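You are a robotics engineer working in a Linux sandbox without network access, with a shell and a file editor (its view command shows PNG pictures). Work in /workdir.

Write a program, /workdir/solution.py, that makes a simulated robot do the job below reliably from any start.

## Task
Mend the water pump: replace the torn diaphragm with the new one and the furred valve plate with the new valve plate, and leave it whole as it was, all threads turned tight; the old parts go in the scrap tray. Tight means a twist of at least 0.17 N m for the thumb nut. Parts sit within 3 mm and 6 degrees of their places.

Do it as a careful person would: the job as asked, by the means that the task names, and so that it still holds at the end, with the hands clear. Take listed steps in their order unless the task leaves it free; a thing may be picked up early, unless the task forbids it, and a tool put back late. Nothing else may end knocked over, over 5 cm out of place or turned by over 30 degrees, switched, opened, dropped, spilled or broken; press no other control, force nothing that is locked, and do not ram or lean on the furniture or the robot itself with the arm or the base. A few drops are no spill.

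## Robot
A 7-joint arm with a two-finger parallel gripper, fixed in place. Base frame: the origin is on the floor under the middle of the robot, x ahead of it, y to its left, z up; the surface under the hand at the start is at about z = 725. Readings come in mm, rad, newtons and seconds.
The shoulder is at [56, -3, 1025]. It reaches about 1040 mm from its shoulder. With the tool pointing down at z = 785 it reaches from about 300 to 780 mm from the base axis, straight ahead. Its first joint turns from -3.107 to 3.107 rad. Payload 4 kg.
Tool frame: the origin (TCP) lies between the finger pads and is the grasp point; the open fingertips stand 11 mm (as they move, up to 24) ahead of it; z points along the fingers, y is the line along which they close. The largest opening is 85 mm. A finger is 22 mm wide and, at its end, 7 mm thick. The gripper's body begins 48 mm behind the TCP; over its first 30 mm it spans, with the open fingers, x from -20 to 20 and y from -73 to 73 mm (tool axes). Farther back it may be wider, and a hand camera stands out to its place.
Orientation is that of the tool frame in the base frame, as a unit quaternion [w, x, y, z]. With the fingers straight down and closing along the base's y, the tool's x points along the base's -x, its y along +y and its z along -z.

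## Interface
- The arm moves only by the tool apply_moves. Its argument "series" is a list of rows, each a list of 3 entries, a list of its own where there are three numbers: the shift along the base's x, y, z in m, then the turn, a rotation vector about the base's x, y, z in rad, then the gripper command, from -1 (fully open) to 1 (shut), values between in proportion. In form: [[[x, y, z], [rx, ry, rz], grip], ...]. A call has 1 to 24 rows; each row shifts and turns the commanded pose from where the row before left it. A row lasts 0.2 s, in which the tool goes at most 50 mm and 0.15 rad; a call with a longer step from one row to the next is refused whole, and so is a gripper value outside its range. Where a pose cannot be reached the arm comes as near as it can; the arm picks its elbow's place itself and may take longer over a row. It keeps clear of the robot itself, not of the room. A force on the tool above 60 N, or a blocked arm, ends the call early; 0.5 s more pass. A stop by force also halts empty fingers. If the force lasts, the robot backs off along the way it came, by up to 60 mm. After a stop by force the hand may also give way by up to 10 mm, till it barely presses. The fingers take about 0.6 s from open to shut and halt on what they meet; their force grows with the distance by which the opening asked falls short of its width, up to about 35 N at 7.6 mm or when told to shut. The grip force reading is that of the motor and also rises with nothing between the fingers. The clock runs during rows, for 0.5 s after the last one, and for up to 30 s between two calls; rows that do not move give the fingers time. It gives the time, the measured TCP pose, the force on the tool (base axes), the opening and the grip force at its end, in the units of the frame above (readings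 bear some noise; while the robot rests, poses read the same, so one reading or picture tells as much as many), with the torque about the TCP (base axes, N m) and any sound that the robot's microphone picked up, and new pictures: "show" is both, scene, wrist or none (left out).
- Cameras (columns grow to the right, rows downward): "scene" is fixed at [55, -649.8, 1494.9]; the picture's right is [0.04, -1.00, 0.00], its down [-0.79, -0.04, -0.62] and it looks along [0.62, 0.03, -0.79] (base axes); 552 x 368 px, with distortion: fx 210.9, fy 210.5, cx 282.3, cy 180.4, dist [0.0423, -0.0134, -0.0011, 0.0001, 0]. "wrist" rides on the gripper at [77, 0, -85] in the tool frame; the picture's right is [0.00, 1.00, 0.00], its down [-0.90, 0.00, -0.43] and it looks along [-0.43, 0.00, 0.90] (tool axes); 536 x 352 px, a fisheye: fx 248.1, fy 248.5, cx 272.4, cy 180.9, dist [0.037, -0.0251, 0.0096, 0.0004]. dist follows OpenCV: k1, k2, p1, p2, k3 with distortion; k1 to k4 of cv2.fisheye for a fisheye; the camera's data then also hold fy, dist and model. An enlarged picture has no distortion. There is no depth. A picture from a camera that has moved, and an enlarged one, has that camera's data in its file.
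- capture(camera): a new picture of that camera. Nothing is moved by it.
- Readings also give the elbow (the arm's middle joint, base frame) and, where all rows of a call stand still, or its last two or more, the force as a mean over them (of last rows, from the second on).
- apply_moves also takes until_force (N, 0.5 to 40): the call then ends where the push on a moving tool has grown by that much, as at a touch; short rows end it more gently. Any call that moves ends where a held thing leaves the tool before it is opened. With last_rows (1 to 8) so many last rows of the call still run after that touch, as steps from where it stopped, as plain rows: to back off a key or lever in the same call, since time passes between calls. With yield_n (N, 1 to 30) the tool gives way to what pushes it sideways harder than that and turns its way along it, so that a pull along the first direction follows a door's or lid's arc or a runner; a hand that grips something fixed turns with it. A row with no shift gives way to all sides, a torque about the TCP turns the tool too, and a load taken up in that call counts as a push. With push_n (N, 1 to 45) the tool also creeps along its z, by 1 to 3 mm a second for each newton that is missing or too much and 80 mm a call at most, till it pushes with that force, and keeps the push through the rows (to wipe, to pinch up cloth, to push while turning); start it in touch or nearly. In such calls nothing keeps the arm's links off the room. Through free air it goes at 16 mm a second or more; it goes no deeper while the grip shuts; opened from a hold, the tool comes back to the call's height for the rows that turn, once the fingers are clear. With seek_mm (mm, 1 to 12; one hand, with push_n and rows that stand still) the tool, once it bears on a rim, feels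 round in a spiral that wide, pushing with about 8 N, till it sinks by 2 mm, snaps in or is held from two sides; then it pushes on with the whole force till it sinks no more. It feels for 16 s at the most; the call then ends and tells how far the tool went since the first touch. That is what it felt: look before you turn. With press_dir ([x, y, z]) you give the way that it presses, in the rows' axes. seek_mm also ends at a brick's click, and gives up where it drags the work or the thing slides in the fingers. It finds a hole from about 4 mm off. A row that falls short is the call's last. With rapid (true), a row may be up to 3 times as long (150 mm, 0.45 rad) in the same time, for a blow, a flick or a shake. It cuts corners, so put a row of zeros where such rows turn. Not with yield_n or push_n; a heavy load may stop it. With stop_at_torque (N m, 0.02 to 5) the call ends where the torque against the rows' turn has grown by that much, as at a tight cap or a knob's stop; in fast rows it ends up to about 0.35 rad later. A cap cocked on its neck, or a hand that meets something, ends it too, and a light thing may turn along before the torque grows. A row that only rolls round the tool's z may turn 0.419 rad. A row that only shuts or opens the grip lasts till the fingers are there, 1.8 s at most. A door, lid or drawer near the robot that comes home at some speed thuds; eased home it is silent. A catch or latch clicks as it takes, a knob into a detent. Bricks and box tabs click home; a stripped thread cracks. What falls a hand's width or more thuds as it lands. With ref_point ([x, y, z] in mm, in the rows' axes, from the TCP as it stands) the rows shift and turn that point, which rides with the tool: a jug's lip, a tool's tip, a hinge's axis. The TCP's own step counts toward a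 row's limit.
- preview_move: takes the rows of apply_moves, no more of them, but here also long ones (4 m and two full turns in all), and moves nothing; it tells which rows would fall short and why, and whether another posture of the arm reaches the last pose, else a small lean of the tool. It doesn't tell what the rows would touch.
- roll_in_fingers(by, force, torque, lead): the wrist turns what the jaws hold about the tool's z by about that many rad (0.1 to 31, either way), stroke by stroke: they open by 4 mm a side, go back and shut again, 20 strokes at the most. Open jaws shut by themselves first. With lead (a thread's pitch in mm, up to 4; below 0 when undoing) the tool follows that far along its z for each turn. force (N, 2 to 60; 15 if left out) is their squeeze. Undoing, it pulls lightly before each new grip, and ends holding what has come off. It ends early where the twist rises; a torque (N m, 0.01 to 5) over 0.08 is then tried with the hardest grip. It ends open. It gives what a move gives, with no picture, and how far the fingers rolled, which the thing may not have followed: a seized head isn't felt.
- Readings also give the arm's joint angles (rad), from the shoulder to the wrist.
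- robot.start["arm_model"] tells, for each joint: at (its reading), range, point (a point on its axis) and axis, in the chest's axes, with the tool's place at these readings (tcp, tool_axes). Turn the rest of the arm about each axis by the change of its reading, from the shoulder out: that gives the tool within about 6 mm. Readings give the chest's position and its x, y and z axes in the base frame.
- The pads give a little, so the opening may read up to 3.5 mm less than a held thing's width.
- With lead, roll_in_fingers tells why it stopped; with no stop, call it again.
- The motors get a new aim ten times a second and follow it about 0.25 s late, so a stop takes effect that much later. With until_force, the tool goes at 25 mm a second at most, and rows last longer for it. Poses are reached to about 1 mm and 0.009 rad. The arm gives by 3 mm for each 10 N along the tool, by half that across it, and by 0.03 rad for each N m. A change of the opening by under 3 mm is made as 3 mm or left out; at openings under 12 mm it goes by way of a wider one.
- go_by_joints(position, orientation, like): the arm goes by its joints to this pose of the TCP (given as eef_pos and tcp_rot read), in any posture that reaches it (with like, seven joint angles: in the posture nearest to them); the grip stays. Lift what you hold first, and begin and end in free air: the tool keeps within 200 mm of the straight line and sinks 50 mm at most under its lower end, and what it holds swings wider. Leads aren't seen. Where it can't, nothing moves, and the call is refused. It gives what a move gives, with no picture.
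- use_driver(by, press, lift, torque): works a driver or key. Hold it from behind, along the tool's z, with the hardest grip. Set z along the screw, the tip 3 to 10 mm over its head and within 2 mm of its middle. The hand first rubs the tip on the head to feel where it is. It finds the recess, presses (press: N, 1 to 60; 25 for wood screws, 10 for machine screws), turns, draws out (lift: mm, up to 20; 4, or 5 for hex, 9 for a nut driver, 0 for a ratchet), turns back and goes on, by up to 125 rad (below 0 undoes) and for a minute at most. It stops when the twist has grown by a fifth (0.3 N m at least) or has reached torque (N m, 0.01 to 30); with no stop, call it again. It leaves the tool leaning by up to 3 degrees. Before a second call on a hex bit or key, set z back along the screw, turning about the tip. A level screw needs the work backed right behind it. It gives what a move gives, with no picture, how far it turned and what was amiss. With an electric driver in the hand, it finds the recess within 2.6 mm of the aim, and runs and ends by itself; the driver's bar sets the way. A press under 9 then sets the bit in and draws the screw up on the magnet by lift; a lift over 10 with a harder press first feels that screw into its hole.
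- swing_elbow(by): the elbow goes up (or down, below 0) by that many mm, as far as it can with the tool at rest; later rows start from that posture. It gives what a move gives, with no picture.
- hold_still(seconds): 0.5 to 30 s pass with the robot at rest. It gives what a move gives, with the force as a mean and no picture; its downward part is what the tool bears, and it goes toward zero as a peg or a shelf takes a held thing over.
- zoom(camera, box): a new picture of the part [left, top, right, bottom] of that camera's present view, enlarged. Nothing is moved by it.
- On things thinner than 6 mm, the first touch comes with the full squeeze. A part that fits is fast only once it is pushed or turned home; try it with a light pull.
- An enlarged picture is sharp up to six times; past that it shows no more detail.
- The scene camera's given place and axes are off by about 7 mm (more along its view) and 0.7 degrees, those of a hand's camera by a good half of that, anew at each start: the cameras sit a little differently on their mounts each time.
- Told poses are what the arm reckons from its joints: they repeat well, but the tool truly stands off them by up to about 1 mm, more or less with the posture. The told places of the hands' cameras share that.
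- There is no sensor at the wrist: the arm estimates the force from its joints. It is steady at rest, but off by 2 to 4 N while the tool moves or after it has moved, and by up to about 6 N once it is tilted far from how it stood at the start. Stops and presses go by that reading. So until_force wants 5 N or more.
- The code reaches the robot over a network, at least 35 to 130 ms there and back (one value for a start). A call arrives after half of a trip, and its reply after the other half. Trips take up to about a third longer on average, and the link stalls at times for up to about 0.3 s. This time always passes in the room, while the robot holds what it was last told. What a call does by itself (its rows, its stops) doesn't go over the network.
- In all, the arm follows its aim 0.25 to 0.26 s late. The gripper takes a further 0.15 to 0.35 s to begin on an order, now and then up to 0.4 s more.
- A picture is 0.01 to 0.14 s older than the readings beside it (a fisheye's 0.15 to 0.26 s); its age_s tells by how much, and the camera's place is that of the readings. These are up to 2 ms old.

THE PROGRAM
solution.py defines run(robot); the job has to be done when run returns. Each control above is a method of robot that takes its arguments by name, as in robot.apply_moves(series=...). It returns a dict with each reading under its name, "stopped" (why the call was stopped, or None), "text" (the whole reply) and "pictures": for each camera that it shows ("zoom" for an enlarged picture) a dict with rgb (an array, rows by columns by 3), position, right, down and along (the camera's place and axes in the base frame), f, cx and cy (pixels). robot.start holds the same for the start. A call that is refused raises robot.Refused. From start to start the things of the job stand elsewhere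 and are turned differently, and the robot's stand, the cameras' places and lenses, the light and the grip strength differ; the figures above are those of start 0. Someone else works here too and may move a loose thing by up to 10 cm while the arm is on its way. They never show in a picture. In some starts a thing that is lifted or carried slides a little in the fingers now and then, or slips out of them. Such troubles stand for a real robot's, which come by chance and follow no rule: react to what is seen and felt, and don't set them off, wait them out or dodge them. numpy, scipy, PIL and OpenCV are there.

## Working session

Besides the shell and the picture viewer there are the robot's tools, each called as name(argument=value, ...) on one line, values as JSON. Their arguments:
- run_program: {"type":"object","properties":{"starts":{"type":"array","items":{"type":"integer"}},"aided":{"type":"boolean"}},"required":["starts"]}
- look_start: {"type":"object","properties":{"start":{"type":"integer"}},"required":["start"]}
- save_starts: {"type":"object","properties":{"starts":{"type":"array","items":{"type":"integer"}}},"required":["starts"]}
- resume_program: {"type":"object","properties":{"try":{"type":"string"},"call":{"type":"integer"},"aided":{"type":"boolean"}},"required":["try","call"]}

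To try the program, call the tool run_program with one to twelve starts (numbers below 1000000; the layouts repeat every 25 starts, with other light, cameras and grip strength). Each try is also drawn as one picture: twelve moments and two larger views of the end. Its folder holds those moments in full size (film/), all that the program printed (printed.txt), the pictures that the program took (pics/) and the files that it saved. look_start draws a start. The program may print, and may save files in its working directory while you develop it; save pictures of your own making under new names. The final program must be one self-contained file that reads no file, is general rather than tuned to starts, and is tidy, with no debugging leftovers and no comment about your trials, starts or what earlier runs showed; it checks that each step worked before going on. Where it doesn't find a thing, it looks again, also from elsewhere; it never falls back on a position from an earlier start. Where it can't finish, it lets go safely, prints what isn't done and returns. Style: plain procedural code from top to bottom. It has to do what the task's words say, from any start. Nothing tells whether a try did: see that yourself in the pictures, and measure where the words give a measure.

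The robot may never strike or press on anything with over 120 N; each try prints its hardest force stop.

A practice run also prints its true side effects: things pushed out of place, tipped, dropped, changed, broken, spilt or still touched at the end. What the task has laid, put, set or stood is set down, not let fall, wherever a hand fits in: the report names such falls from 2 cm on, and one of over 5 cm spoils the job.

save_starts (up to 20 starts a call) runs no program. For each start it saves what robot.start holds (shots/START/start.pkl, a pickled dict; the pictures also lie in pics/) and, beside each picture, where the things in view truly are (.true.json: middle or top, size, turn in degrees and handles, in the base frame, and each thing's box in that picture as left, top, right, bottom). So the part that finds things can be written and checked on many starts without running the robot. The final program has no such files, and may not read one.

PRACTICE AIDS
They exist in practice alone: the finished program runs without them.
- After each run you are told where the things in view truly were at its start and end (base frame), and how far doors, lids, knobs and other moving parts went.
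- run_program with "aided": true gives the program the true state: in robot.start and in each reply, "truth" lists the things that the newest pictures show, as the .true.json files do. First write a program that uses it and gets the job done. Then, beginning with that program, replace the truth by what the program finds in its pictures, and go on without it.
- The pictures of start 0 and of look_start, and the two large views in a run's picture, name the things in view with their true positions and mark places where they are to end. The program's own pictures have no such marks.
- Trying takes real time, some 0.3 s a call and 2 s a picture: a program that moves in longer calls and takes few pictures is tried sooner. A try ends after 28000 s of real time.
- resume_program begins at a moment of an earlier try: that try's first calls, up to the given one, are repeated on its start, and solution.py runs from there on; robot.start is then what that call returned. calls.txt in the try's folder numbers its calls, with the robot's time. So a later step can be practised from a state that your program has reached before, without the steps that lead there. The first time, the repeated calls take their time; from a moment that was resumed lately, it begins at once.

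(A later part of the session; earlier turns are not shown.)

```bash
cd /workdir && cat src/e_handle.py
```

```text
# ------------------------------------------------------------------- places

def new_place(base, frames, entry, slack, lean, costs=0.0):
    """Where a thing may end: any of `frames` on the thing `base`, or on the table.

    It may meet the base from `entry` mm above on, and can slide the last `slack` mm by
    itself. The hand may lean there by `lean`. Some frames may cost more than others.
    """
    return Record(base=base, frames=np.array(frames), entry=entry, slack=slack, lean=lean,
                  costs=costs)


def goals_of(place):
    return place.base.pose @ place.frames if place.base else place.frames


def all_round(place=NONE):
    return np.array([pose(place, UP * TURN * k / 24) for k in range(24)])


def spare_place(thing, slope=0.0):
    """A roomy spot of bare table near the pump, for the thing upright or tipped by `slope`."""
    space = room.space
    for other in others(thing):
        space = np.minimum(space, length((room.cells - centre(other))[..., :2]) - other.radius)
    out = length((room.cells - SHOULDER)[..., :2])
    costs = (length(room.cells - room.pump.pose[:3, 3]) - np.minimum(room.space, 110)
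             + 8 * np.maximum(thing.radius + 48 - space, 0)
             + 5 * np.maximum(np.abs(out - 550) - (50 if slope else 110), 0))
    best = np.unravel_index(costs.argmin(), costs.shape)
    if space[best] < thing.radius + 15:
        raise Stuck(f"there is no room to put the {thing.name} down")
    tipped = pose(turn=[slope, 0, 0])
    lowest = apply(tipped, thing.skin)[:, 2].min()
    stances = tipped @ alike(thing)[::1 if thing.period else 4] if slope else [tipped]
    frames = all_round(room.cells[best] - UP * lowest)
    later = np.tile(righting_costs(thing, frames @ tipped), len(stances)) if 1 < slope < 2 else 0.0
    return new_place(None, [frame @ stance for stance in stances for frame in frames],
                     4, 7, 0.85, later)


def righting_costs(thing, frames):
    """How hard it will be to stand the thing up from each of these poses on its side."""
    moving, fixed = body(hand_shape(thing.width + 14)), body(solids_of(others(thing)))
    costs = []
    for frame in frames:
        top, above = bearing(frame[:3, 2]), apply(frame, UP * thing.waist) + UP * 15
        hand = downward(top + np.pi, 0.7, above)
        costs.append(min(4, strain(hand) + crowding(hand, moving, fixed)))
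    return costs


def tray_place(thing):
    """The spots along the tray's middle that leave room for a second disc."""
    slots = [np.array([0, along, TRAY_FLOOR]) for along in (-50, -17, 17, 50)]
    free = [slot for slot in slots
            if all(length(apply(room.tray.pose, slot) - centre(other)) > 62
                   for other in others(thing, room.tray))]
    if not free:
        raise Stuck("there is no room in the scrap tray")
    frames = np.concatenate([all_round(slot) for slot in free])
    return new_place(room.tray, [*frames, *(frames @ overturned(thing))], 24, 7, 0.7)


def seat_place(thing, seat, tip, lean=0.0):
    """A seat on the pump, reached over a pin or studs that end at the height `tip`."""
    frames = [seat] if thing is room.head else seat @ alike(thing)
    entry = tip - seat[2, 3]
    return new_place(room.pump, frames, entry, min(entry - 4.2, 14), lean)


# ----------------------------------------------------------------- handling

def leaning(heading, lean):
    """A leaning hand, moved over so that its pads' lower corners do the holding."""
    return downward(heading, lean) @ pose([7 * np.sin(2 * lean), 0, 0])


def grasps_of(thing):
    """Poses of the hand in the thing's frame, and what each costs for being a poor hold."""
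    deepest = min(7.5, thing.waist - 1.5) - fingertip(thing.width)
    leans = np.radians(np.arange(-180, 180, 5))
    holds = [(pose(UP * thing.waist) @ leaning(side, lean), 0.0)
             for side in thing.sides for lean in leans]
    if askew(thing) and abs(2 * thing.middle[2] - thing.width) < 2:
        by_the_ends = pose(thing.middle, UP * bearing(thing.pose[2])) @ pose(turn=[0, TURN / 4, 0])
        holds += [(by_the_ends @ leaning(side, lean), 1.0)
                  for side in (TURN / 4, -TURN / 4) for lean in leans]
    options = [(hand @ pose(UP * (deepest - short)), cost + 0.1 * short) for hand, cost in holds
               if tilt(thing.pose @ hand) > np.pi - 1.05 for short in (0, 1.5, 3, 4.5, 6)]
    return [np.array(column) for column in zip(*options)] or (np.zeros((0, 4, 4)), np.zeros(0))


def hover(thing, hand):
    """The hand drawn back from its grasp till the fingertips are clear above the thing."""
    top = apply(thing.pose, thing.skin)[:, 2].max()
    if over_pump(thing):
        top = max(top, room.table + STUD_TOP)
    below = top + 14 - apply(hand, UP * fingertip(thing.width))[2] + 11 * abs(hand[2, 0])
    return hand @ pose(-UP * below / abs(hand[2, 2]))


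def over_pump(thing):
    offset = centre(thing) - room.pump.pose[:3, 3]
    return length(offset[:2]) < 50 and offset[2] > 60


def crowding(hand, moving, fixed):
    """A cost for the hand's nearness to things; infinite where it would run into them."""
    there, above, behind = gaps([hand, shifted(hand, UP * 6), hand @ pose(-UP * 30)], moving, fixed)
    gap = min(above, behind)
    if gap < 1.5 or (there < 0.8 and not arm.held):
        return np.inf
    return 0.04 * max(0, 7 - gap) ** 2


def awkwardness(hands, most_lean):
    """A cost for leaning, and for the arm's strain at the hands and on the way back from them."""
    leans = np.pi - tilt(hands)
    cost = np.maximum(strain(hands), strain(hands @ pose(-UP * 35)))
    return np.where(leans < most_lean, cost + 3 * leans ** 2 + 4 * leans ** 4, np.inf)


def plan(thing, place):
    """The easiest grasp and goal that take the thing to the place, or None."""
    goals = goals_of(place)
    if arm.held:
        grasps, costs = np.linalg.inv(arm.in_hand)[None], np.zeros(1)
    else:
        grasps, costs = grasps_of(thing)
        hands = thing.pose @ grasps
        costs += awkwardness(hands, np.pi) + 0.03 * length(hands[:, :3, 0] - arm.aim[:3, 0])
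        for miss in thing.misses:
            costs += 2 * (length(hands[:, :3, :3] - miss[:3, :3]).max(1) < 0.35)
    ends = goals @ grasps[:, None]
    most_lean = place.lean + (0.16 if arm.held else 0.05)
    costs = costs[:, None] + place.costs + awkwardness(ends, most_lean)
    taking, leaving = body(hand_shape(thing.width + 14)), body(hand_shape(thing.width + 8))
    before, after = body(obstacles()), body(obstacles(thing))
    at_start = {0: 0.0} if arm.held else {}
    best, least, tried = None, np.inf, 0
    for grasp, goal in zip(*np.unravel_index(np.argsort(costs, axis=None), costs.shape)):
        if costs[grasp, goal] >= least or tried > 1000:
            break
        if grasp not in at_start:
            at_start[grasp] = crowding(thing.pose @ grasps[grasp], taking, before)
        cost = costs[grasp, goal] + at_start[grasp]
        if cost < least:
            tried += 1
            cost += crowding(ends[grasp, goal], leaving, after)
        if cost < least:
            best, least = Record(grasp=grasps[grasp], goal=goals[goal]), cost - 0.02
    return best


def view_in_hand(thing):
    """A close picture of the held thing, in the hand's frame and with any squash undone."""
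    view = close_view(centre(thing), 0.95 * thing.radius + 8)
    squash = arm.opening / thing.width if thing.soft else 1
    view.frame = arm.camera @ arm.mount
    view.frame[1, :3] *= squash
    view.screens = hand_shape(arm.opening / squash)
    return view


def fit_in_hand(thing, view, slides=(0,), pivots=(0,)):
    waist = apply(arm.first_hold, UP * thing.waist)
    guesses = [pose(waist - slide * arm.hand[2, :3], [0, pivot, 0]) @ pose(-waist) @ arm.first_hold
               for slide in slides for pivot in pivots]
    return best_fit(view, thing.shape, guesses, 0, (0.7, 0.3, 3, 0.01, 0.08, 0.02))


def take_hold(thing):
    """Shut the fingers on the thing and note how it sits; tell whether it sits well."""
    set_jaws(0)
    if not -5 < arm.opening - thing.width < 3:
        return False
    view = view_in_hand(thing)
    held = np.linalg.inv(view.hand) @ thing.pose
    held[1, 3] -= apply(held, thing.middle)[1]
    play = (3, 0.3, 0.5, 0.02, 0.02, 0.02) if askew(thing) else (3, 0.2, 0, 0, 0, 0.02)
    fit = best_fit(view, thing.shape, [shifted(held, [x, 0, 0]) for x in range(-6, 7)], 0, play)
    if fit.share < thing.sure - 0.2 or abs((fit.pose - held)[0, 3]) > 4.5:
        return False
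    arm.held, thing.on = thing, None
    arm.in_hand = arm.first_hold = fit.pose
    arm.first_fit = fit_in_hand(thing, view)
    if arm.first_fit.share > fit.share + 0.03 and abs((arm.first_fit.pose - fit.pose)[2, 3]) > 1.5:
        for _ in range(4):  # it lay higher or lower than it seemed: go by its size instead
            arm.in_hand = arm.first_hold = arm.first_fit.pose
            arm.first_fit = fit_in_hand(thing, view)
    return True


def check_hold(thing):
    """See how the thing has slid in the fingers since they shut; tell whether it shows."""
    view = view_in_hand(thing)
    fit = fit_in_hand(thing, view, np.arange(-2, 13))
    if fit.share < 0.7 * arm.first_fit.share:
        fit = fit_in_hand(thing, view, np.arange(-2, 13), np.arange(-0.6, 0.7, 0.1))
    if fit.share < 0.5 * arm.first_fit.share:
        return False
    arm.in_hand = fit.pose @ np.linalg.inv(arm.first_fit.pose) @ arm.first_hold
    thing.pose = arm.hand @ arm.in_hand
    return True


def lift(thing):
    """Draw the held thing straight up, off any pin or stud; tell whether it came freely."""
    lowest = apply(thing.pose, thing.skin)[:, 2].min()
    by = max(8, room.table + STUD_TOP + 4 - lowest) if over_pump(thing) else 8
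    return rise(by, 4, until_force=15)


def let_go(thing):
    """Open the fingers and draw them back from the thing."""
    arm.held = None
    set_jaws(thing.width + 8)
    back = hover(thing, arm.aim)
    follow(way(arm.aim, back, 12) + [back])


def pick(thing, place):
    """Take the thing up in a grasp that suits the place; tell whether that worked."""
    choice = plan(thing, place)
    if not choice:
        return False
    travel(hover(thing, thing.pose @ choice.grasp), thing.width + 14)
    expected = centre(thing)
    if not refresh(thing):
        if thing.on and not watch(thing.on):
            find_again(thing.on)
        if length(centre(thing) - expected) < 3:
            find_again(thing)
        return False
    choice = plan(thing, place)
    if not choice or length(centre(thing) - expected) > 3:
        return False
    hand = thing.pose @ choice.grasp
    thing.misses.append(hand)
    if length(turn_between(arm.aim, hand)) > 0.3:
        travel(hover(thing, hand))
    if not glide(hand @ pose(-UP * 2), 3.5, until_force=6):
        glide(hover(thing, hand), 12)
        return False
    settle(hand)
    if take_hold(thing) and (lift(thing) or lift(thing)):
        thing.misses.clear()
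        return True
    if arm.held:
        glide(hand, 2, until_force=6)
    let_go(thing)
    return False


def lower(thing, goal, place):
    """Lower the held thing to the goal by feel; tell whether it may be let go there."""
    hand = goal @ np.linalg.inv(arm.in_hand)
    settle(shifted(hand, UP * (place.entry + 3)))
    for force in (6, 7, 9):
        rise(hand[2, 3] - 5 - arm.aim[2, 3], 1.5, until_force=force)
        left = thing.pose[2, 3] - goal[2, 3]
        if left < min(2.2, place.slack) or (left > place.entry - 4 and force > 6):
            break
    if left < place.slack:
        return True
    rise(hand[2, 3] + place.entry + 14 - arm.aim[2, 3], 4)
    return False


def bring(thing, place):
    """Carry the held thing to the place and lower it there; tell whether it sits.

    After each miss it looks again, and tries a step farther along a spiral.
    """
    misses = 0
    for _ in range(10):
        choice = plan(thing, place)
        if not choice:
            return False
        travel(shifted(choice.goal @ choice.grasp, UP * (place.entry + 14)))
        if place.base:
            expected = centre(place.base)
            if not watch(place.base):
                return False
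            if length(centre(place.base) - expected) > 5:
                continue
        if not check_hold(thing) and place.base is room.pump:
            return False
        choice = plan(thing, place)
        aside = 0.8 * np.sqrt(misses) * level(2.4 * misses) - thing.offset * arm.aim[:3, 0]
        if choice and lower(thing, shifted(choice.goal, aside), place):
            return True
        misses += 1
        if place.base is not room.pump and misses > 1:
            break
    return False


def watch(base):
    """Make sure of the pump or the tray from where the hand is; tell whether it shows."""
    lay_flat(base, room.table)
    top = apply(base.pose, 1.6 * base.middle)
    return (refresh(base, close_view(top, 0.85 * base.radius if base is room.tray else 72))
            or refresh(base, close_view(top, base.radius + 30), 40))


def release(thing, place):
    """Let go of the thing at the place, and see how it has come to rest."""
    let_go(thing)
    if tilt(thing.pose) < 0.25:
        lay_flat(thing, goals_of(place)[0][2, 3] if place.base else room.table)
    on_pump = place.base is room.pump
    view = close_view(centre(thing), 68 if on_pump else thing.radius + 12)
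    if on_pump:
        refresh(room.pump, view)
    fit = best_fit(unglinted(view, thing, tilt(thing.pose)), thing.shape, [thing.pose], 8,
                   (3, 3, 2, 0.04, 0.04, 0.1), solids_of(others(thing)))
    if fit.share < thing.sure - thing.doubt:
        find_again(thing)
    elif tilt(fit.pose) > 0.07 or abs(fit.pose[2, 3] - thing.pose[2, 3]) > 2.5:
        thing.pose = at_rest(thing, fit.pose, view.frame[:3, 3]) if not on_pump else fit.pose
    else:
        refresh(thing, view)


def in_tray(thing):
    inside = apply(np.linalg.inv(room.tray.pose) @ thing.pose, thing.skin)
    return np.all(np.abs(inside) < (53, 90, 30))


def sits(thing, place):
    """Whether the thing is at the place: anyhow in the tray, upright, or true in its seat."""
    if place.base is room.tray:
        return in_tray(thing)
    return not askew(thing) and (not place.base or any(
        length((goal - thing.pose)[:3, 3]) < 2.4 and length(turn_between(goal, thing.pose)) < 0.07
        for goal in goals_of(place)))


def way_down(thing):
    """The spare place that leaves the thing as near to upright as one grasp can, or None."""
    for slope in (0, 0.15, *(thing.lying + np.array([0, -0.35, 0.3, 0.6])), np.pi):
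        place = spare_place(thing, slope)
        if plan(thing, place):
            return place
    return None


def plan_nudge(thing):
    """A level stroke of the shut fingers that pushes the thing toward open table, or None."""
    fingers, fixed, everything = body(hand_shape(0)), body(obstacles(thing)), body(obstacles())
    points = apply(thing.pose, thing.skin)
    foot = np.append(centre(thing)[:2], points[:, 2].min())
    walls = fixed.skin[fixed.skin[:, 2] > foot[2] + 12]
    turns = np.array([pose(turn=lean * level(axis)) @ downward(heading, 0, UP * fingertip(0))
                      for lean in (0.01, 0.2, 0.4, 0.65) for axis in np.arange(8) * TURN / 8
                      for heading in np.arange(12) * TURN / 12])
    costs, strokes = awkwardness(turns + pose(foot) - np.eye(4), np.pi), []
    for angle in np.arange(16) * TURN / 16:
        shift, left = 45 * level(angle), level(angle + TURN / 4)
        track = points + UP * 3 + shift * np.linspace(0.2, 1, 5)[:, None, None]
        if (distance(fixed.shape, track).min() < -1
                or not room.top[length(room.cells - foot - shift) < 30].all()):
            continue
        space = min(80, length((walls - foot - shift)[:, :2]).min())
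        behind = foot - (thing.radius + 14) * level(angle)
        strokes += [(cost - 0.05 * (space - abs(aside) - up), shift, turn,
                     behind + aside * left + UP * up)
                    for turn, cost in zip(turns, costs) if cost < np.inf for aside in (0, 10, -10)
                    for up in np.arange(6, np.ptp(points[:, 2]) - 1, 10)]
    for _, shift, turn, tip in sorted(strokes, key=lambda stroke: stroke[0])[:8000]:
        start = shifted(turn, tip)
        path = [shifted(start, shift * part) for part in np.linspace(0, 1.2, 7)]
        if (gaps(path[3:4], fingers, fixed) > 1.5 and strain(np.array(path)).max() < np.inf
                and crowding(start, fingers, everything) < np.inf
                and gaps(path, fingers, fixed).min() > 1.5):
            return Record(start=start, end=path[-1], shift=shift)
    return None


def nudge(thing):
    """Push a thing out from where the fingers can't get round it."""
    stroke = plan_nudge(thing)
    if not stroke:
        raise Stuck(f"the hand can't get at the {thing.name}")
    travel(stroke.start @ pose(-UP * 40), 0)
    if glide(stroke.start, 3.5, until_force=6):
        glide(stroke.end, 3.5, until_force=7)
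    glide(arm.aim @ pose(-UP * 40), 12)
    find_again(thing)


def make_room(thing):
    """See whether what seems to hem the thing in is still there, and if so push it out."""
    for other in [*others(thing), thing]:
        close = other.on is None and distance(solids_of([other]), centre(thing), 60) < 50
        if close and not shows_from_nearer(other):
            find_again(other)
    if not way_down(thing):
        nudge(thing)


def set_aside(thing):
    """Put the held thing down on a spare spot of the table."""
    for _ in range(4):
        place = way_down(thing)
        if not place:
            break
        if bring(thing, place):
            release(thing, place)
            return
        room.space[length(room.cells - place.frames[0][:3, 3]) < 50] = 0
    raise Stuck(f"the {thing.name} could not be put down")


def fetch(thing, place_for):
    """Take the thing to its place and hold it there, whatever befalls it; give the place.

    Where no one grasp suits both ends, it is put down and taken anew in between.
    """
    for _ in range(24):
        try:
            place = place_for(thing)
            if (askew(thing) and place.base is room.pump) or not plan(thing, place):
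                spare = way_down(thing)
                if arm.held or (spare and pick(thing, spare)):
                    set_aside(thing)
                elif not spare:
                    make_room(thing)
            elif arm.held or pick(thing, place):
                if bring(thing, place):
                    return place
                set_aside(thing)
                if place.base:
                    find_again(place.base)
        except Slipped:
            find_again(thing)
        except Blocked:
            unwind()
    raise Stuck(f"the {thing.name} could not be brought to its place")


def move(thing, place_for):
    """Take the thing to its place, let go, and see that it lies there as it should."""
    for _ in range(4):
        place = fetch(thing, place_for)
        release(thing, place)
        if sits(thing, place):
            thing.on = place.base
            return
    raise Stuck(f"the {thing.name} does not sit in its place")
```

```bash
cd /workdir && cat src/f_job.py
```

```text
# --------------------------------------------------------------- thumb nuts

def turning_pose(stud, heading):
    """The hand on a stud's axis, with its fingertips just clear of the pump head.

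    It leans a little where the arm would else not reach.
    """
    tips = apply(room.pump.pose @ stud_seat(stud), UP * (BLOCK_TOP - BOSS_TOP + 1.8))
    axis = unit(np.cross(tips - SHOULDER, UP))
    for lean in np.arange(0, 0.1, 0.005):
        hand = pose(tips + UP * 22 * lean, axis * lean) @ downward(heading, 0, UP * fingertip(25))
        if posture(hand).stretch < LONGEST_STRETCH - 8:
            return hand
    raise Stuck("a thumb nut's stud is out of reach")


def swivel(point, turn, step):
    """Poses of the hand as it makes the turn round the point."""
    return [pose(point, turn * part) @ pose(-point) @ arm.aim
            for part in np.linspace(0, 1, int(length(turn) / step) + 2)]


def roll(opening, by):
    """Set the jaws, then roll by up to `by`, as far as the wrist goes; give how far."""
    by = np.clip(by, -WRIST_STOP - arm.roll, WRIST_STOP - arm.roll)
    arm.asked = opening
    quick, slow = (swivel(arm.aim[:3, 3], -by * arm.aim[:3, 2], step) for step in (0.41, 0.14))
    try:
        free = follow(quick + quick[-1:] * 3)
    except arm.robot.Refused:  # long rows are taken only right round the tool's axis
        free = follow(slow)
    if not free:
        raise Stuck("the hand met something while turning a thumb nut")
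    for _ in range(4):
        if length(turn_between(arm.hand, arm.aim)) < 0.06:
            break
        follow([arm.aim])
    return abs(by)


def unscrew(nut, stud):
    """Turn a nut off its stud, and end holding it: it comes free only in the last stroke."""
    heading = bearing(centre(nut) - SHOULDER) - 2.4
    for _ in range(4):
        travel(shifted(turning_pose(stud, heading), UP * 22), nut.width + 12)
        expected = centre(nut)
        if not watch(room.pump):
            find_again(room.pump)
        elif length(centre(nut) - expected) < 3 and glide(
                shifted(turning_pose(stud, heading), UP), 3.5, until_force=6):
            break
    else:
        raise Stuck("the fingers do not get round a thumb nut")
    settle(turning_pose(stud, heading))
    to_go = THREAD_LENGTH / PITCH * TURN - 0.4
    for _ in range(24):
        roll(nut.width + 8, -TURN)
        if to_go > 0.3:
            to_go -= roll(0, to_go)
            continue
        roll(0, TURN)
        start = arm.aim
        if rise(9, 1, until_force=7):
            nut.pose = shifted(room.pump.pose @ stud_seat(stud, THREAD_LENGTH), UP * 9)
            return
        glide(start, 3)
    raise Stuck("a thumb nut does not come off")


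def take_off(nut, stud):
    """Unscrew a nut and stand it on the table."""
    unscrew(nut, stud)
    nut.on = None
    if not take_hold(nut):
        if arm.opening > nut.width / 2:
            rise(-12, 1.5, until_force=6)
            let_go(nut)
        find_again(nut)
    move(nut, spare_place)


def bears_twist():
    """Try the nut between the fingers with the twist asked for; tell whether it stands."""
    reply = arm.robot.roll_in_fingers(by=0.6, force=35, torque=TIGHT, lead=PITCH)
    read(reply)
    arm.asked = arm.opening
    return "torque asked for" in str(reply["stopped"]) and abs(reply["fingers rolled"]) < 0.3


def tighten(nut, stud):
    """Turn down the nut that the hand holds on a stud; tell whether it gets tight.

    The last of the turns are spare: the fingers slide round a nut that is tight.
    """
    arm.held = None
    rise(-0.7)
    to_go, first_turn = (THREAD_LENGTH / PITCH + 0.6) * TURN, min(3.0, arm.roll + WRIST_STOP)
    path = swivel(centre(nut), -UP * first_turn, 0.14)
    if posture(np.array(path)).stretch.max() < LONGEST_STRETCH and follow(path):
        to_go -= first_turn
    for _ in range(5):
        set_jaws(nut.width + 8)
        settle(turning_pose(stud, bearing(arm.aim[:3, 0])))
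        while to_go > 1.2:
            roll(nut.width + 8, TURN)
            to_go -= roll(0, -to_go)
            if arm.opening < nut.width / 2:
                raise Slipped("a thumb nut fell off its stud")
        nut.pose, nut.on = room.pump.pose @ stud_seat(stud), room.pump
        if bears_twist():
            return True
        to_go = 4.0
    return False


def is_down(nut):
    """Whether the nut is seen to bear on the pump head, from here or from elsewhere."""
    for aside in (np.pi, 1.7, -1.7, None):
        top = apply(room.pump.pose, UP * STUD_TOP)
        view = close_view(top, 70)
        if refresh(room.pump, view):
            fit = best_fit(view, nut.shape, [shifted(nut.pose, UP * up) for up in range(8)], 0,
                           (0.3, 0.3, 3, 0.01, 0.01, 0), solids_of(others(nut)))
            if fit.share > nut.sure - 0.1 and abs(fit.pose[2, 3] - nut.pose[2, 3]) < 2:
                return True
        if aside is not None:
            look_at(top, aside, 110, 170)
    return False


def stud_place(nut, stud):
    """The start of a stud's thread; the hand may lean there only if it is far out."""
    upright = downward(0, 0, turning_pose(stud, 0)[:3, 3])
    lean = 0.1 if posture(upright).stretch > LONGEST_STRETCH - 14 else 0
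    return seat_place(nut, stud_seat(stud, THREAD_LENGTH), STUD_TOP, lean)


def put_on(nut, stud):
    """Set a nut on a stud and turn it down; tell whether it ends tight on the pump head."""
    for _ in range(3):
        if nut.on:
            take_off(nut, stud)
        fetch(nut, lambda part: stud_place(part, stud))
        try:
            tight = tighten(nut, stud)
        except Slipped:
            find_again(nut)
            continue
        let_go(nut)
        if tight and is_down(nut):
            return True
    return False


# ------------------------------------------------------------------ the job

def begin(robot):
    """Note the arm's state, and list the pump as it is put together."""
    vars(arm).update(robot=robot, held=None, asked=WIDEST, mount=np.eye(4))
    read(robot.start)
    arm.camera = np.linalg.inv(arm.hand) @ view_of(robot.start["pictures"]["wrist"]).told
    room.things, room.tint = [], np.array([0.15, 0.23, 4.85])
    set_table(ROUGH_TABLE)
    room.pump = new_thing("pump", MOTOR_SHAPE, RED, 30, TURN / 2, sure=0.38, pose=np.eye(4))
    room.head = new_thing("pump head", HEAD_SHAPE, RED, 30, TURN / 2, 34, 41.5, sure=0.4,
                          sides=(TURN / 4, -TURN / 4), pose=pose(UP * FLANGE_TOP), on=room.pump)
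    room.nuts = [new_thing("thumb nut", NUT_SHAPE, BRASS, 25, 0, 24.5, 20, offset=0.7,
                           lying=1.31, pose=stud_seat(stud), on=room.pump) for stud in range(4)]
    room.tray = new_thing("scrap tray", TRAY_SHAPE, YELLOW, 130, TURN / 2, sure=0.38)


def lay_in_tray(disc):
    """Lay the disc in the tray; one that has slipped in there out of reach may stay."""
    try:
        move(disc, tray_place)
    except Stuck:
        if arm.held or disc.pose is None or not in_tray(disc):
            raise
        disc.on = room.tray


def scrap(disc, height):
    """Take the uppermost disc out of the pump and lay it in the tray; give its seat."""
    seat = pose(UP * height)
    top = apply(room.pump.pose, UP * height)
    for aside in (np.pi, 1.7, -1.7):
        if not look_at(top, aside, 35, 210):
            continue
        disc.pose = room.pump.pose @ seat
        view = close_view(top, 68)
        if not refresh(room.pump, view):
            find_again(room.pump)
            continue
        fit = best_fit(view, disc.shape, [room.pump.pose @ seat @ spin for spin in spins(disc)], 3,
                       STANDING, solids_of(others(disc)))
        if fit.share > disc.sure:
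            disc.pose, disc.on = fit.pose, room.pump
            spin = bearing(fit.pose[:3, 0]) - bearing(room.pump.pose[:3, 0])
            lay_in_tray(disc)
            return pose(UP * height, UP * spin)
    raise Stuck(f"the {disc.name} is not to be seen in the pump")


def check_scrap(disc):
    """See that the disc still lies in the tray, and lay it back if it doesn't."""
    look_at(centre(disc), np.pi, 60, 240)
    if not watch(room.tray):
        find_again(room.tray)
    if not refresh(disc):
        find_again(disc)
    if not in_tray(disc):
        lay_in_tray(disc)


def mend(to_do):
    """Do the steps of the job, striking each off `to_do` when it is done."""
    new_diaphragm = new_disc("new diaphragm", 10, ORANGE, fresh=True, soft=True)
    new_plate = new_disc("new valve plate", 12, BLUE, fresh=True)
    old_diaphragm = new_disc("torn diaphragm", 10, GREY, soft=True)
    old_plate = new_disc("furred valve plate", 12, GREY)

    measure_pump()
    map_table()
    for thing in (room.tray, new_plate, new_diaphragm):
        find(thing, centre(room.pump), False)
    fence_clutter()
    to_do.pop(0)

    for stud, nut in enumerate(room.nuts):
        take_off(nut, stud)
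    move(room.head, spare_place)
    to_do.pop(0)

    old_diaphragm.pose, old_diaphragm.on = room.pump.pose @ pose(UP * FLANGE_TOP), room.pump
    plate_seat = scrap(old_plate, FLANGE_TOP + 10)
    diaphragm_seat = scrap(old_diaphragm, FLANGE_TOP)
    to_do.pop(0)

    move(new_diaphragm, lambda disc: seat_place(disc, diaphragm_seat, PIN_TOP, 0.3))
    move(new_plate, lambda disc: seat_place(disc, plate_seat, PIN_TOP, 0.3))
    to_do.pop(0)

    move(room.head, lambda head: seat_place(head, pose(UP * FLANGE_TOP), STUD_TOP))
    to_do.pop(0)

    if not all([put_on(nut, stud) for stud, nut in enumerate(room.nuts)]):
        raise Stuck("a thumb nut does not get tight")
    to_do.pop(0)

    check_scrap(old_plate)
    check_scrap(old_diaphragm)
    look_at(centre(room.head), np.pi, 110, 190)
    if not all(is_down(nut) for nut in room.nuts):
        raise Stuck("a thumb nut is not seen to bear on the pump head")
    to_do.pop(0)


def withdraw():
    """Put down what is still held, and take the hand up and clear of the work."""
    thing = arm.held
    try:
        if thing:
            set_aside(thing)
    except Stuck:
        if arm.held:
            arm.held = None
            rise(room.table - arm.aim[2, 3], 3, until_force=6)
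    if arm.asked == 0:
        set_jaws(min(WIDEST, arm.opening + 8))
    glide(raised(arm.aim, room.table + 320), 20)


def run(robot):
    to_do = ["find the pump, the new parts and the scrap tray",
             "take off the thumb nuts and the pump head",
             "lay the old valve plate and diaphragm in the scrap tray",
             "fit the new diaphragm and valve plate",
             "put the pump head back",
             "put the thumb nuts back and turn them tight",
             "see that the old parts still lie in the scrap tray and that the pump is whole"]
    begin(robot)
    try:
        mend(to_do)
        print("The pump is mended.")
    except (Stuck, robot.Refused) as trouble:
        print(f"Stopped: {trouble}. Not done: {'; '.join(to_do)}.")
    withdraw()
```

```bash
cd /workdir && cat src/c_move.py
```

```text
# ------------------------------------------------------------------ moving

def read(reply):
    """Note the arm's state from a reply; tell whether the move ran to its end."""
    w, x, y, z = reply["tcp_rot"]
    arm.hand = pose(reply["eef_pos"], Rotation.from_quat([x, y, z, w]).as_rotvec())
    arm.aim = arm.hand
    arm.opening = reply["grip_width"]
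    arm.roll = reply["joint angles"][6]
    if arm.held:
        arm.held.pose = arm.hand @ arm.in_hand
        if "left the tool" in str(reply["stopped"]) or arm.opening < arm.held.width / 2:
            arm.held = None
            raise Slipped("a part slipped out of the fingers")
    return not reply["stopped"] and "out of reach" not in reply["text"]


def follow(path, **stops):
    """Send the hand through the poses, a row for each; tell whether it wasn't stopped."""
    for first in range(0, len(path), 24):
        poses = [arm.aim, *path[first:first + 24]]
        rows = [[np.round((after - before)[:3, 3] / 1000, 8).tolist(),
                 np.round(turn_between(before, after), 8).tolist(),
                 float(1 - 2 * arm.asked / WIDEST)] for before, after in zip(poses, poses[1:])]
        if not read(arm.robot.apply_moves(series=rows, **stops)):
            return False
        arm.aim = poses[-1]
    return True


def posture(hands):
    """The arm's stretch, and its wrist's bend, nod and roll, at these poses of the hand.

    The nod is the part of the bend that goes downward from the forearm.
    """
    x, y, z, place = (hands[..., :3, k] for k in range(4))
    wrist = place - WRIST_TO_TCP * z - SHOULDER
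    stretch, outward = length(wrist), unit(wrist * (1, 1, 0))
    cosine = (FOREARM ** 2 + stretch ** 2 - UPPER_ARM ** 2) / (2 * FOREARM * stretch)
    slope = (np.arcsin(wrist[..., 2] / stretch) - np.arccos(np.clip(cosine, -1, 1)))[..., None]
    forearm = outward * np.cos(slope) + UP * np.sin(slope)
    below = outward * np.sin(slope) - UP * np.cos(slope)
    along_x, along_y, along_z = (np.sum(forearm * axis, -1) for axis in (x, y, z))
    return Record(stretch=stretch, bend=np.arccos(np.clip(along_z, -1, 1)),
                  nod=np.arctan2(np.sum(below * z, -1), along_z), roll=np.arctan2(along_y, along_x))


def strain(hands):
    """How awkward these poses are for the arm; infinite where it can't take them."""
    joints = posture(hands)
    possible = ((joints.stretch < LONGEST_STRETCH - 3) & (joints.stretch > 290)
                & (joints.bend < MOST_BEND) & (joints.nod > 0.12) & (np.abs(joints.roll) < 2.6))
    cost = 0.06 * joints.roll ** 2 + 0.004 * np.maximum(joints.stretch - 700, 0)
    return np.where(possible, cost + np.maximum(0.35 - joints.nod, 0), np.inf)


def way(start, end, step=35.0, laps=0):
    """Poses along the straight line, rolling the short way round but for `laps` full turns."""
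    axis = np.cross(start[:3, 2], end[:3, 2])
    swing = unit(axis) * np.arctan2(length(axis), start[:3, 2] @ end[:3, 2])
    twist = turn_between(shifted(start, NONE, swing), end) @ end[:3, 2] + laps * TURN
    shift = (end - start)[:3, 3]
    count = int(max(length(shift) / step, np.hypot(twist, length(swing)) / 0.14)) + 1
    return [shifted(start @ pose(turn=UP * twist * part), shift * part, swing * part)
            for part in np.linspace(0, 1, count + 1)[1:]]


def glide(target, step=35.0, **stops):
    return follow(way(arm.aim, target, step), **stops)


def rise(by, step=35.0, **stops):
    return glide(shifted(arm.aim, UP * by), step, **stops)


def set_jaws(opening):
    arm.asked = opening
    follow([arm.aim])


def is_at(target, margin):
    return (length((target - arm.hand)[:3, 3]) < margin
            and length(turn_between(arm.hand, target)) < 0.03 * margin)


def settle(target):
    """Go to a pose close by, and nudge the hand till its fingertips truly are there."""
    glide(target, 12)
    for _ in range(5):
        off = apply(target, UP * 25) - apply(arm.hand, UP * 25)
        turn = turn_between(arm.hand, target)
        if length(off * (1, 1, 0.5)) < 0.45 and length(turn) < 0.012:
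            break
        glide(shifted(arm.aim, 0.7 * off, 0.5 * turn))
    if not is_at(target, 4):
        raise Blocked("the arm does not get to where it should")
    arm.aim = target


def gaps(hands, moving, fixed):
    """How near the body `moving`, riding on each of the hands, comes to the body `fixed`."""
    hands = np.array(hands)
    turns, places = hands[:, :3, :3], hands[:, None, :3, 3]
    riding = moving.skin @ np.swapaxes(turns, 1, 2) + places
    low, high = riding.min((0, 1)) - 20, riding.max((0, 1)) + 20
    close = np.all((fixed.skin > low) & (fixed.skin < high), 1)
    return np.hstack([distance(fixed.shape, riding, 20),
                      distance(moving.shape, (fixed.skin[close] - places) @ turns, 20)]).min(1)


def raised(hand, height):
    """The hand at that height, drawn in and set upright as far as the arm's joints demand."""
    hand = shifted(hand, UP * max(0, height - hand[2, 3]))
    for _ in range(20):
        wrist = apply(hand, -UP * WRIST_TO_TCP) - SHOULDER
        excess = length(wrist[:2]) - np.sqrt(LONGEST_STRETCH ** 2 - wrist[2] ** 2)
        drawn_in = shifted(hand, -max(0, excess) * unit(wrist * (1, 1, 0)))
        if posture(drawn_in).bend < MOST_BEND - 0.1:
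            break
        hand = shifted(hand, NONE, 0.1 * np.cross(UP, hand[:3, 2]))
    return drawn_in


def leg(start, end, laps=0):
    """The way with a halt at its end; none if there is no way to go."""
    return way(start, end, laps=laps) + [end] if laps or np.abs(start - end).max() > 1e-6 else []


def route(target, moving, least):
    """The way up, and that across and down to the target, as low as is well clear of all.

    On its way across, the hand rolls the way round that the wrist allows.
    """
    fixed = body(obstacles())
    lowest = max(arm.aim[2, 3], target[2, 3], least)
    for height in np.arange(lowest, max(lowest + 1, room.table + 340), 12):
        ups = [way(arm.aim, start, 10) + way(start, raised(start, height), 10)
               for start in (arm.aim, arm.aim @ pose(-UP * 45))]
        straight, backward = (gaps(up, moving, fixed).min() for up in ups)
        start = arm.aim @ pose(-UP * 45) if straight < min(3, backward - 1) else arm.aim
        here, there = raised(start, height), raised(target, height)
        rolls = posture(np.array([start, here, *way(here, there), target])).roll
        laps = round(np.unwrap([arm.roll, *rolls])[-1] / TURN)
        if gaps([here, *way(here, there, 10, laps)], moving, fixed).min() > 12:
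            break
    return leg(arm.aim, start) + leg(start, here), leg(here, there, laps) + leg(there, target)


def unwind():
    """Rise into free air, and there bring the arm back to its plain posture."""
    glide(raised(arm.aim, room.table + 320))
    if arm.hand[2, 3] < room.table + 230:
        return
    outward = bearing(arm.hand[:3, 3] - SHOULDER)
    place = SHOULDER * (1, 1, 0) + 450 * level(outward) + UP * (room.table + 340)
    x, y, z, w = Rotation.from_matrix(downward(outward)[:3, :3]).as_quat().tolist()
    try:
        read(arm.robot.go_by_joints(position=place.tolist(), orientation=[w, x, y, z],
                                    like=[float(outward), 0.3, 0, 1.45, 0, 1.4, 0]))
    except arm.robot.Refused:
        glide(downward(outward, 0, place))


def travel(target, opening=None):
    """Go to a pose anywhere; the jaws take up the opening on the way."""
    opening = arm.asked if opening is None else opening
    moving = body(hand_shape(arm.opening)
                  + (placed(arm.held.shape, arm.in_hand) if arm.held else hand_shape(opening)))
    for attempt in range(4):
        if attempt > 1 or abs(arm.roll - posture(arm.hand).roll) > (1.6 if arm.held else 1.1):
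            unwind()
        up, onward = route(target, moving, room.table + 250 if attempt else 0)
        if follow(up):
            arm.asked = opening
            if follow(onward + [target]) and is_at(target, 7):
                return
    raise Blocked("the arm's way is blocked")
```

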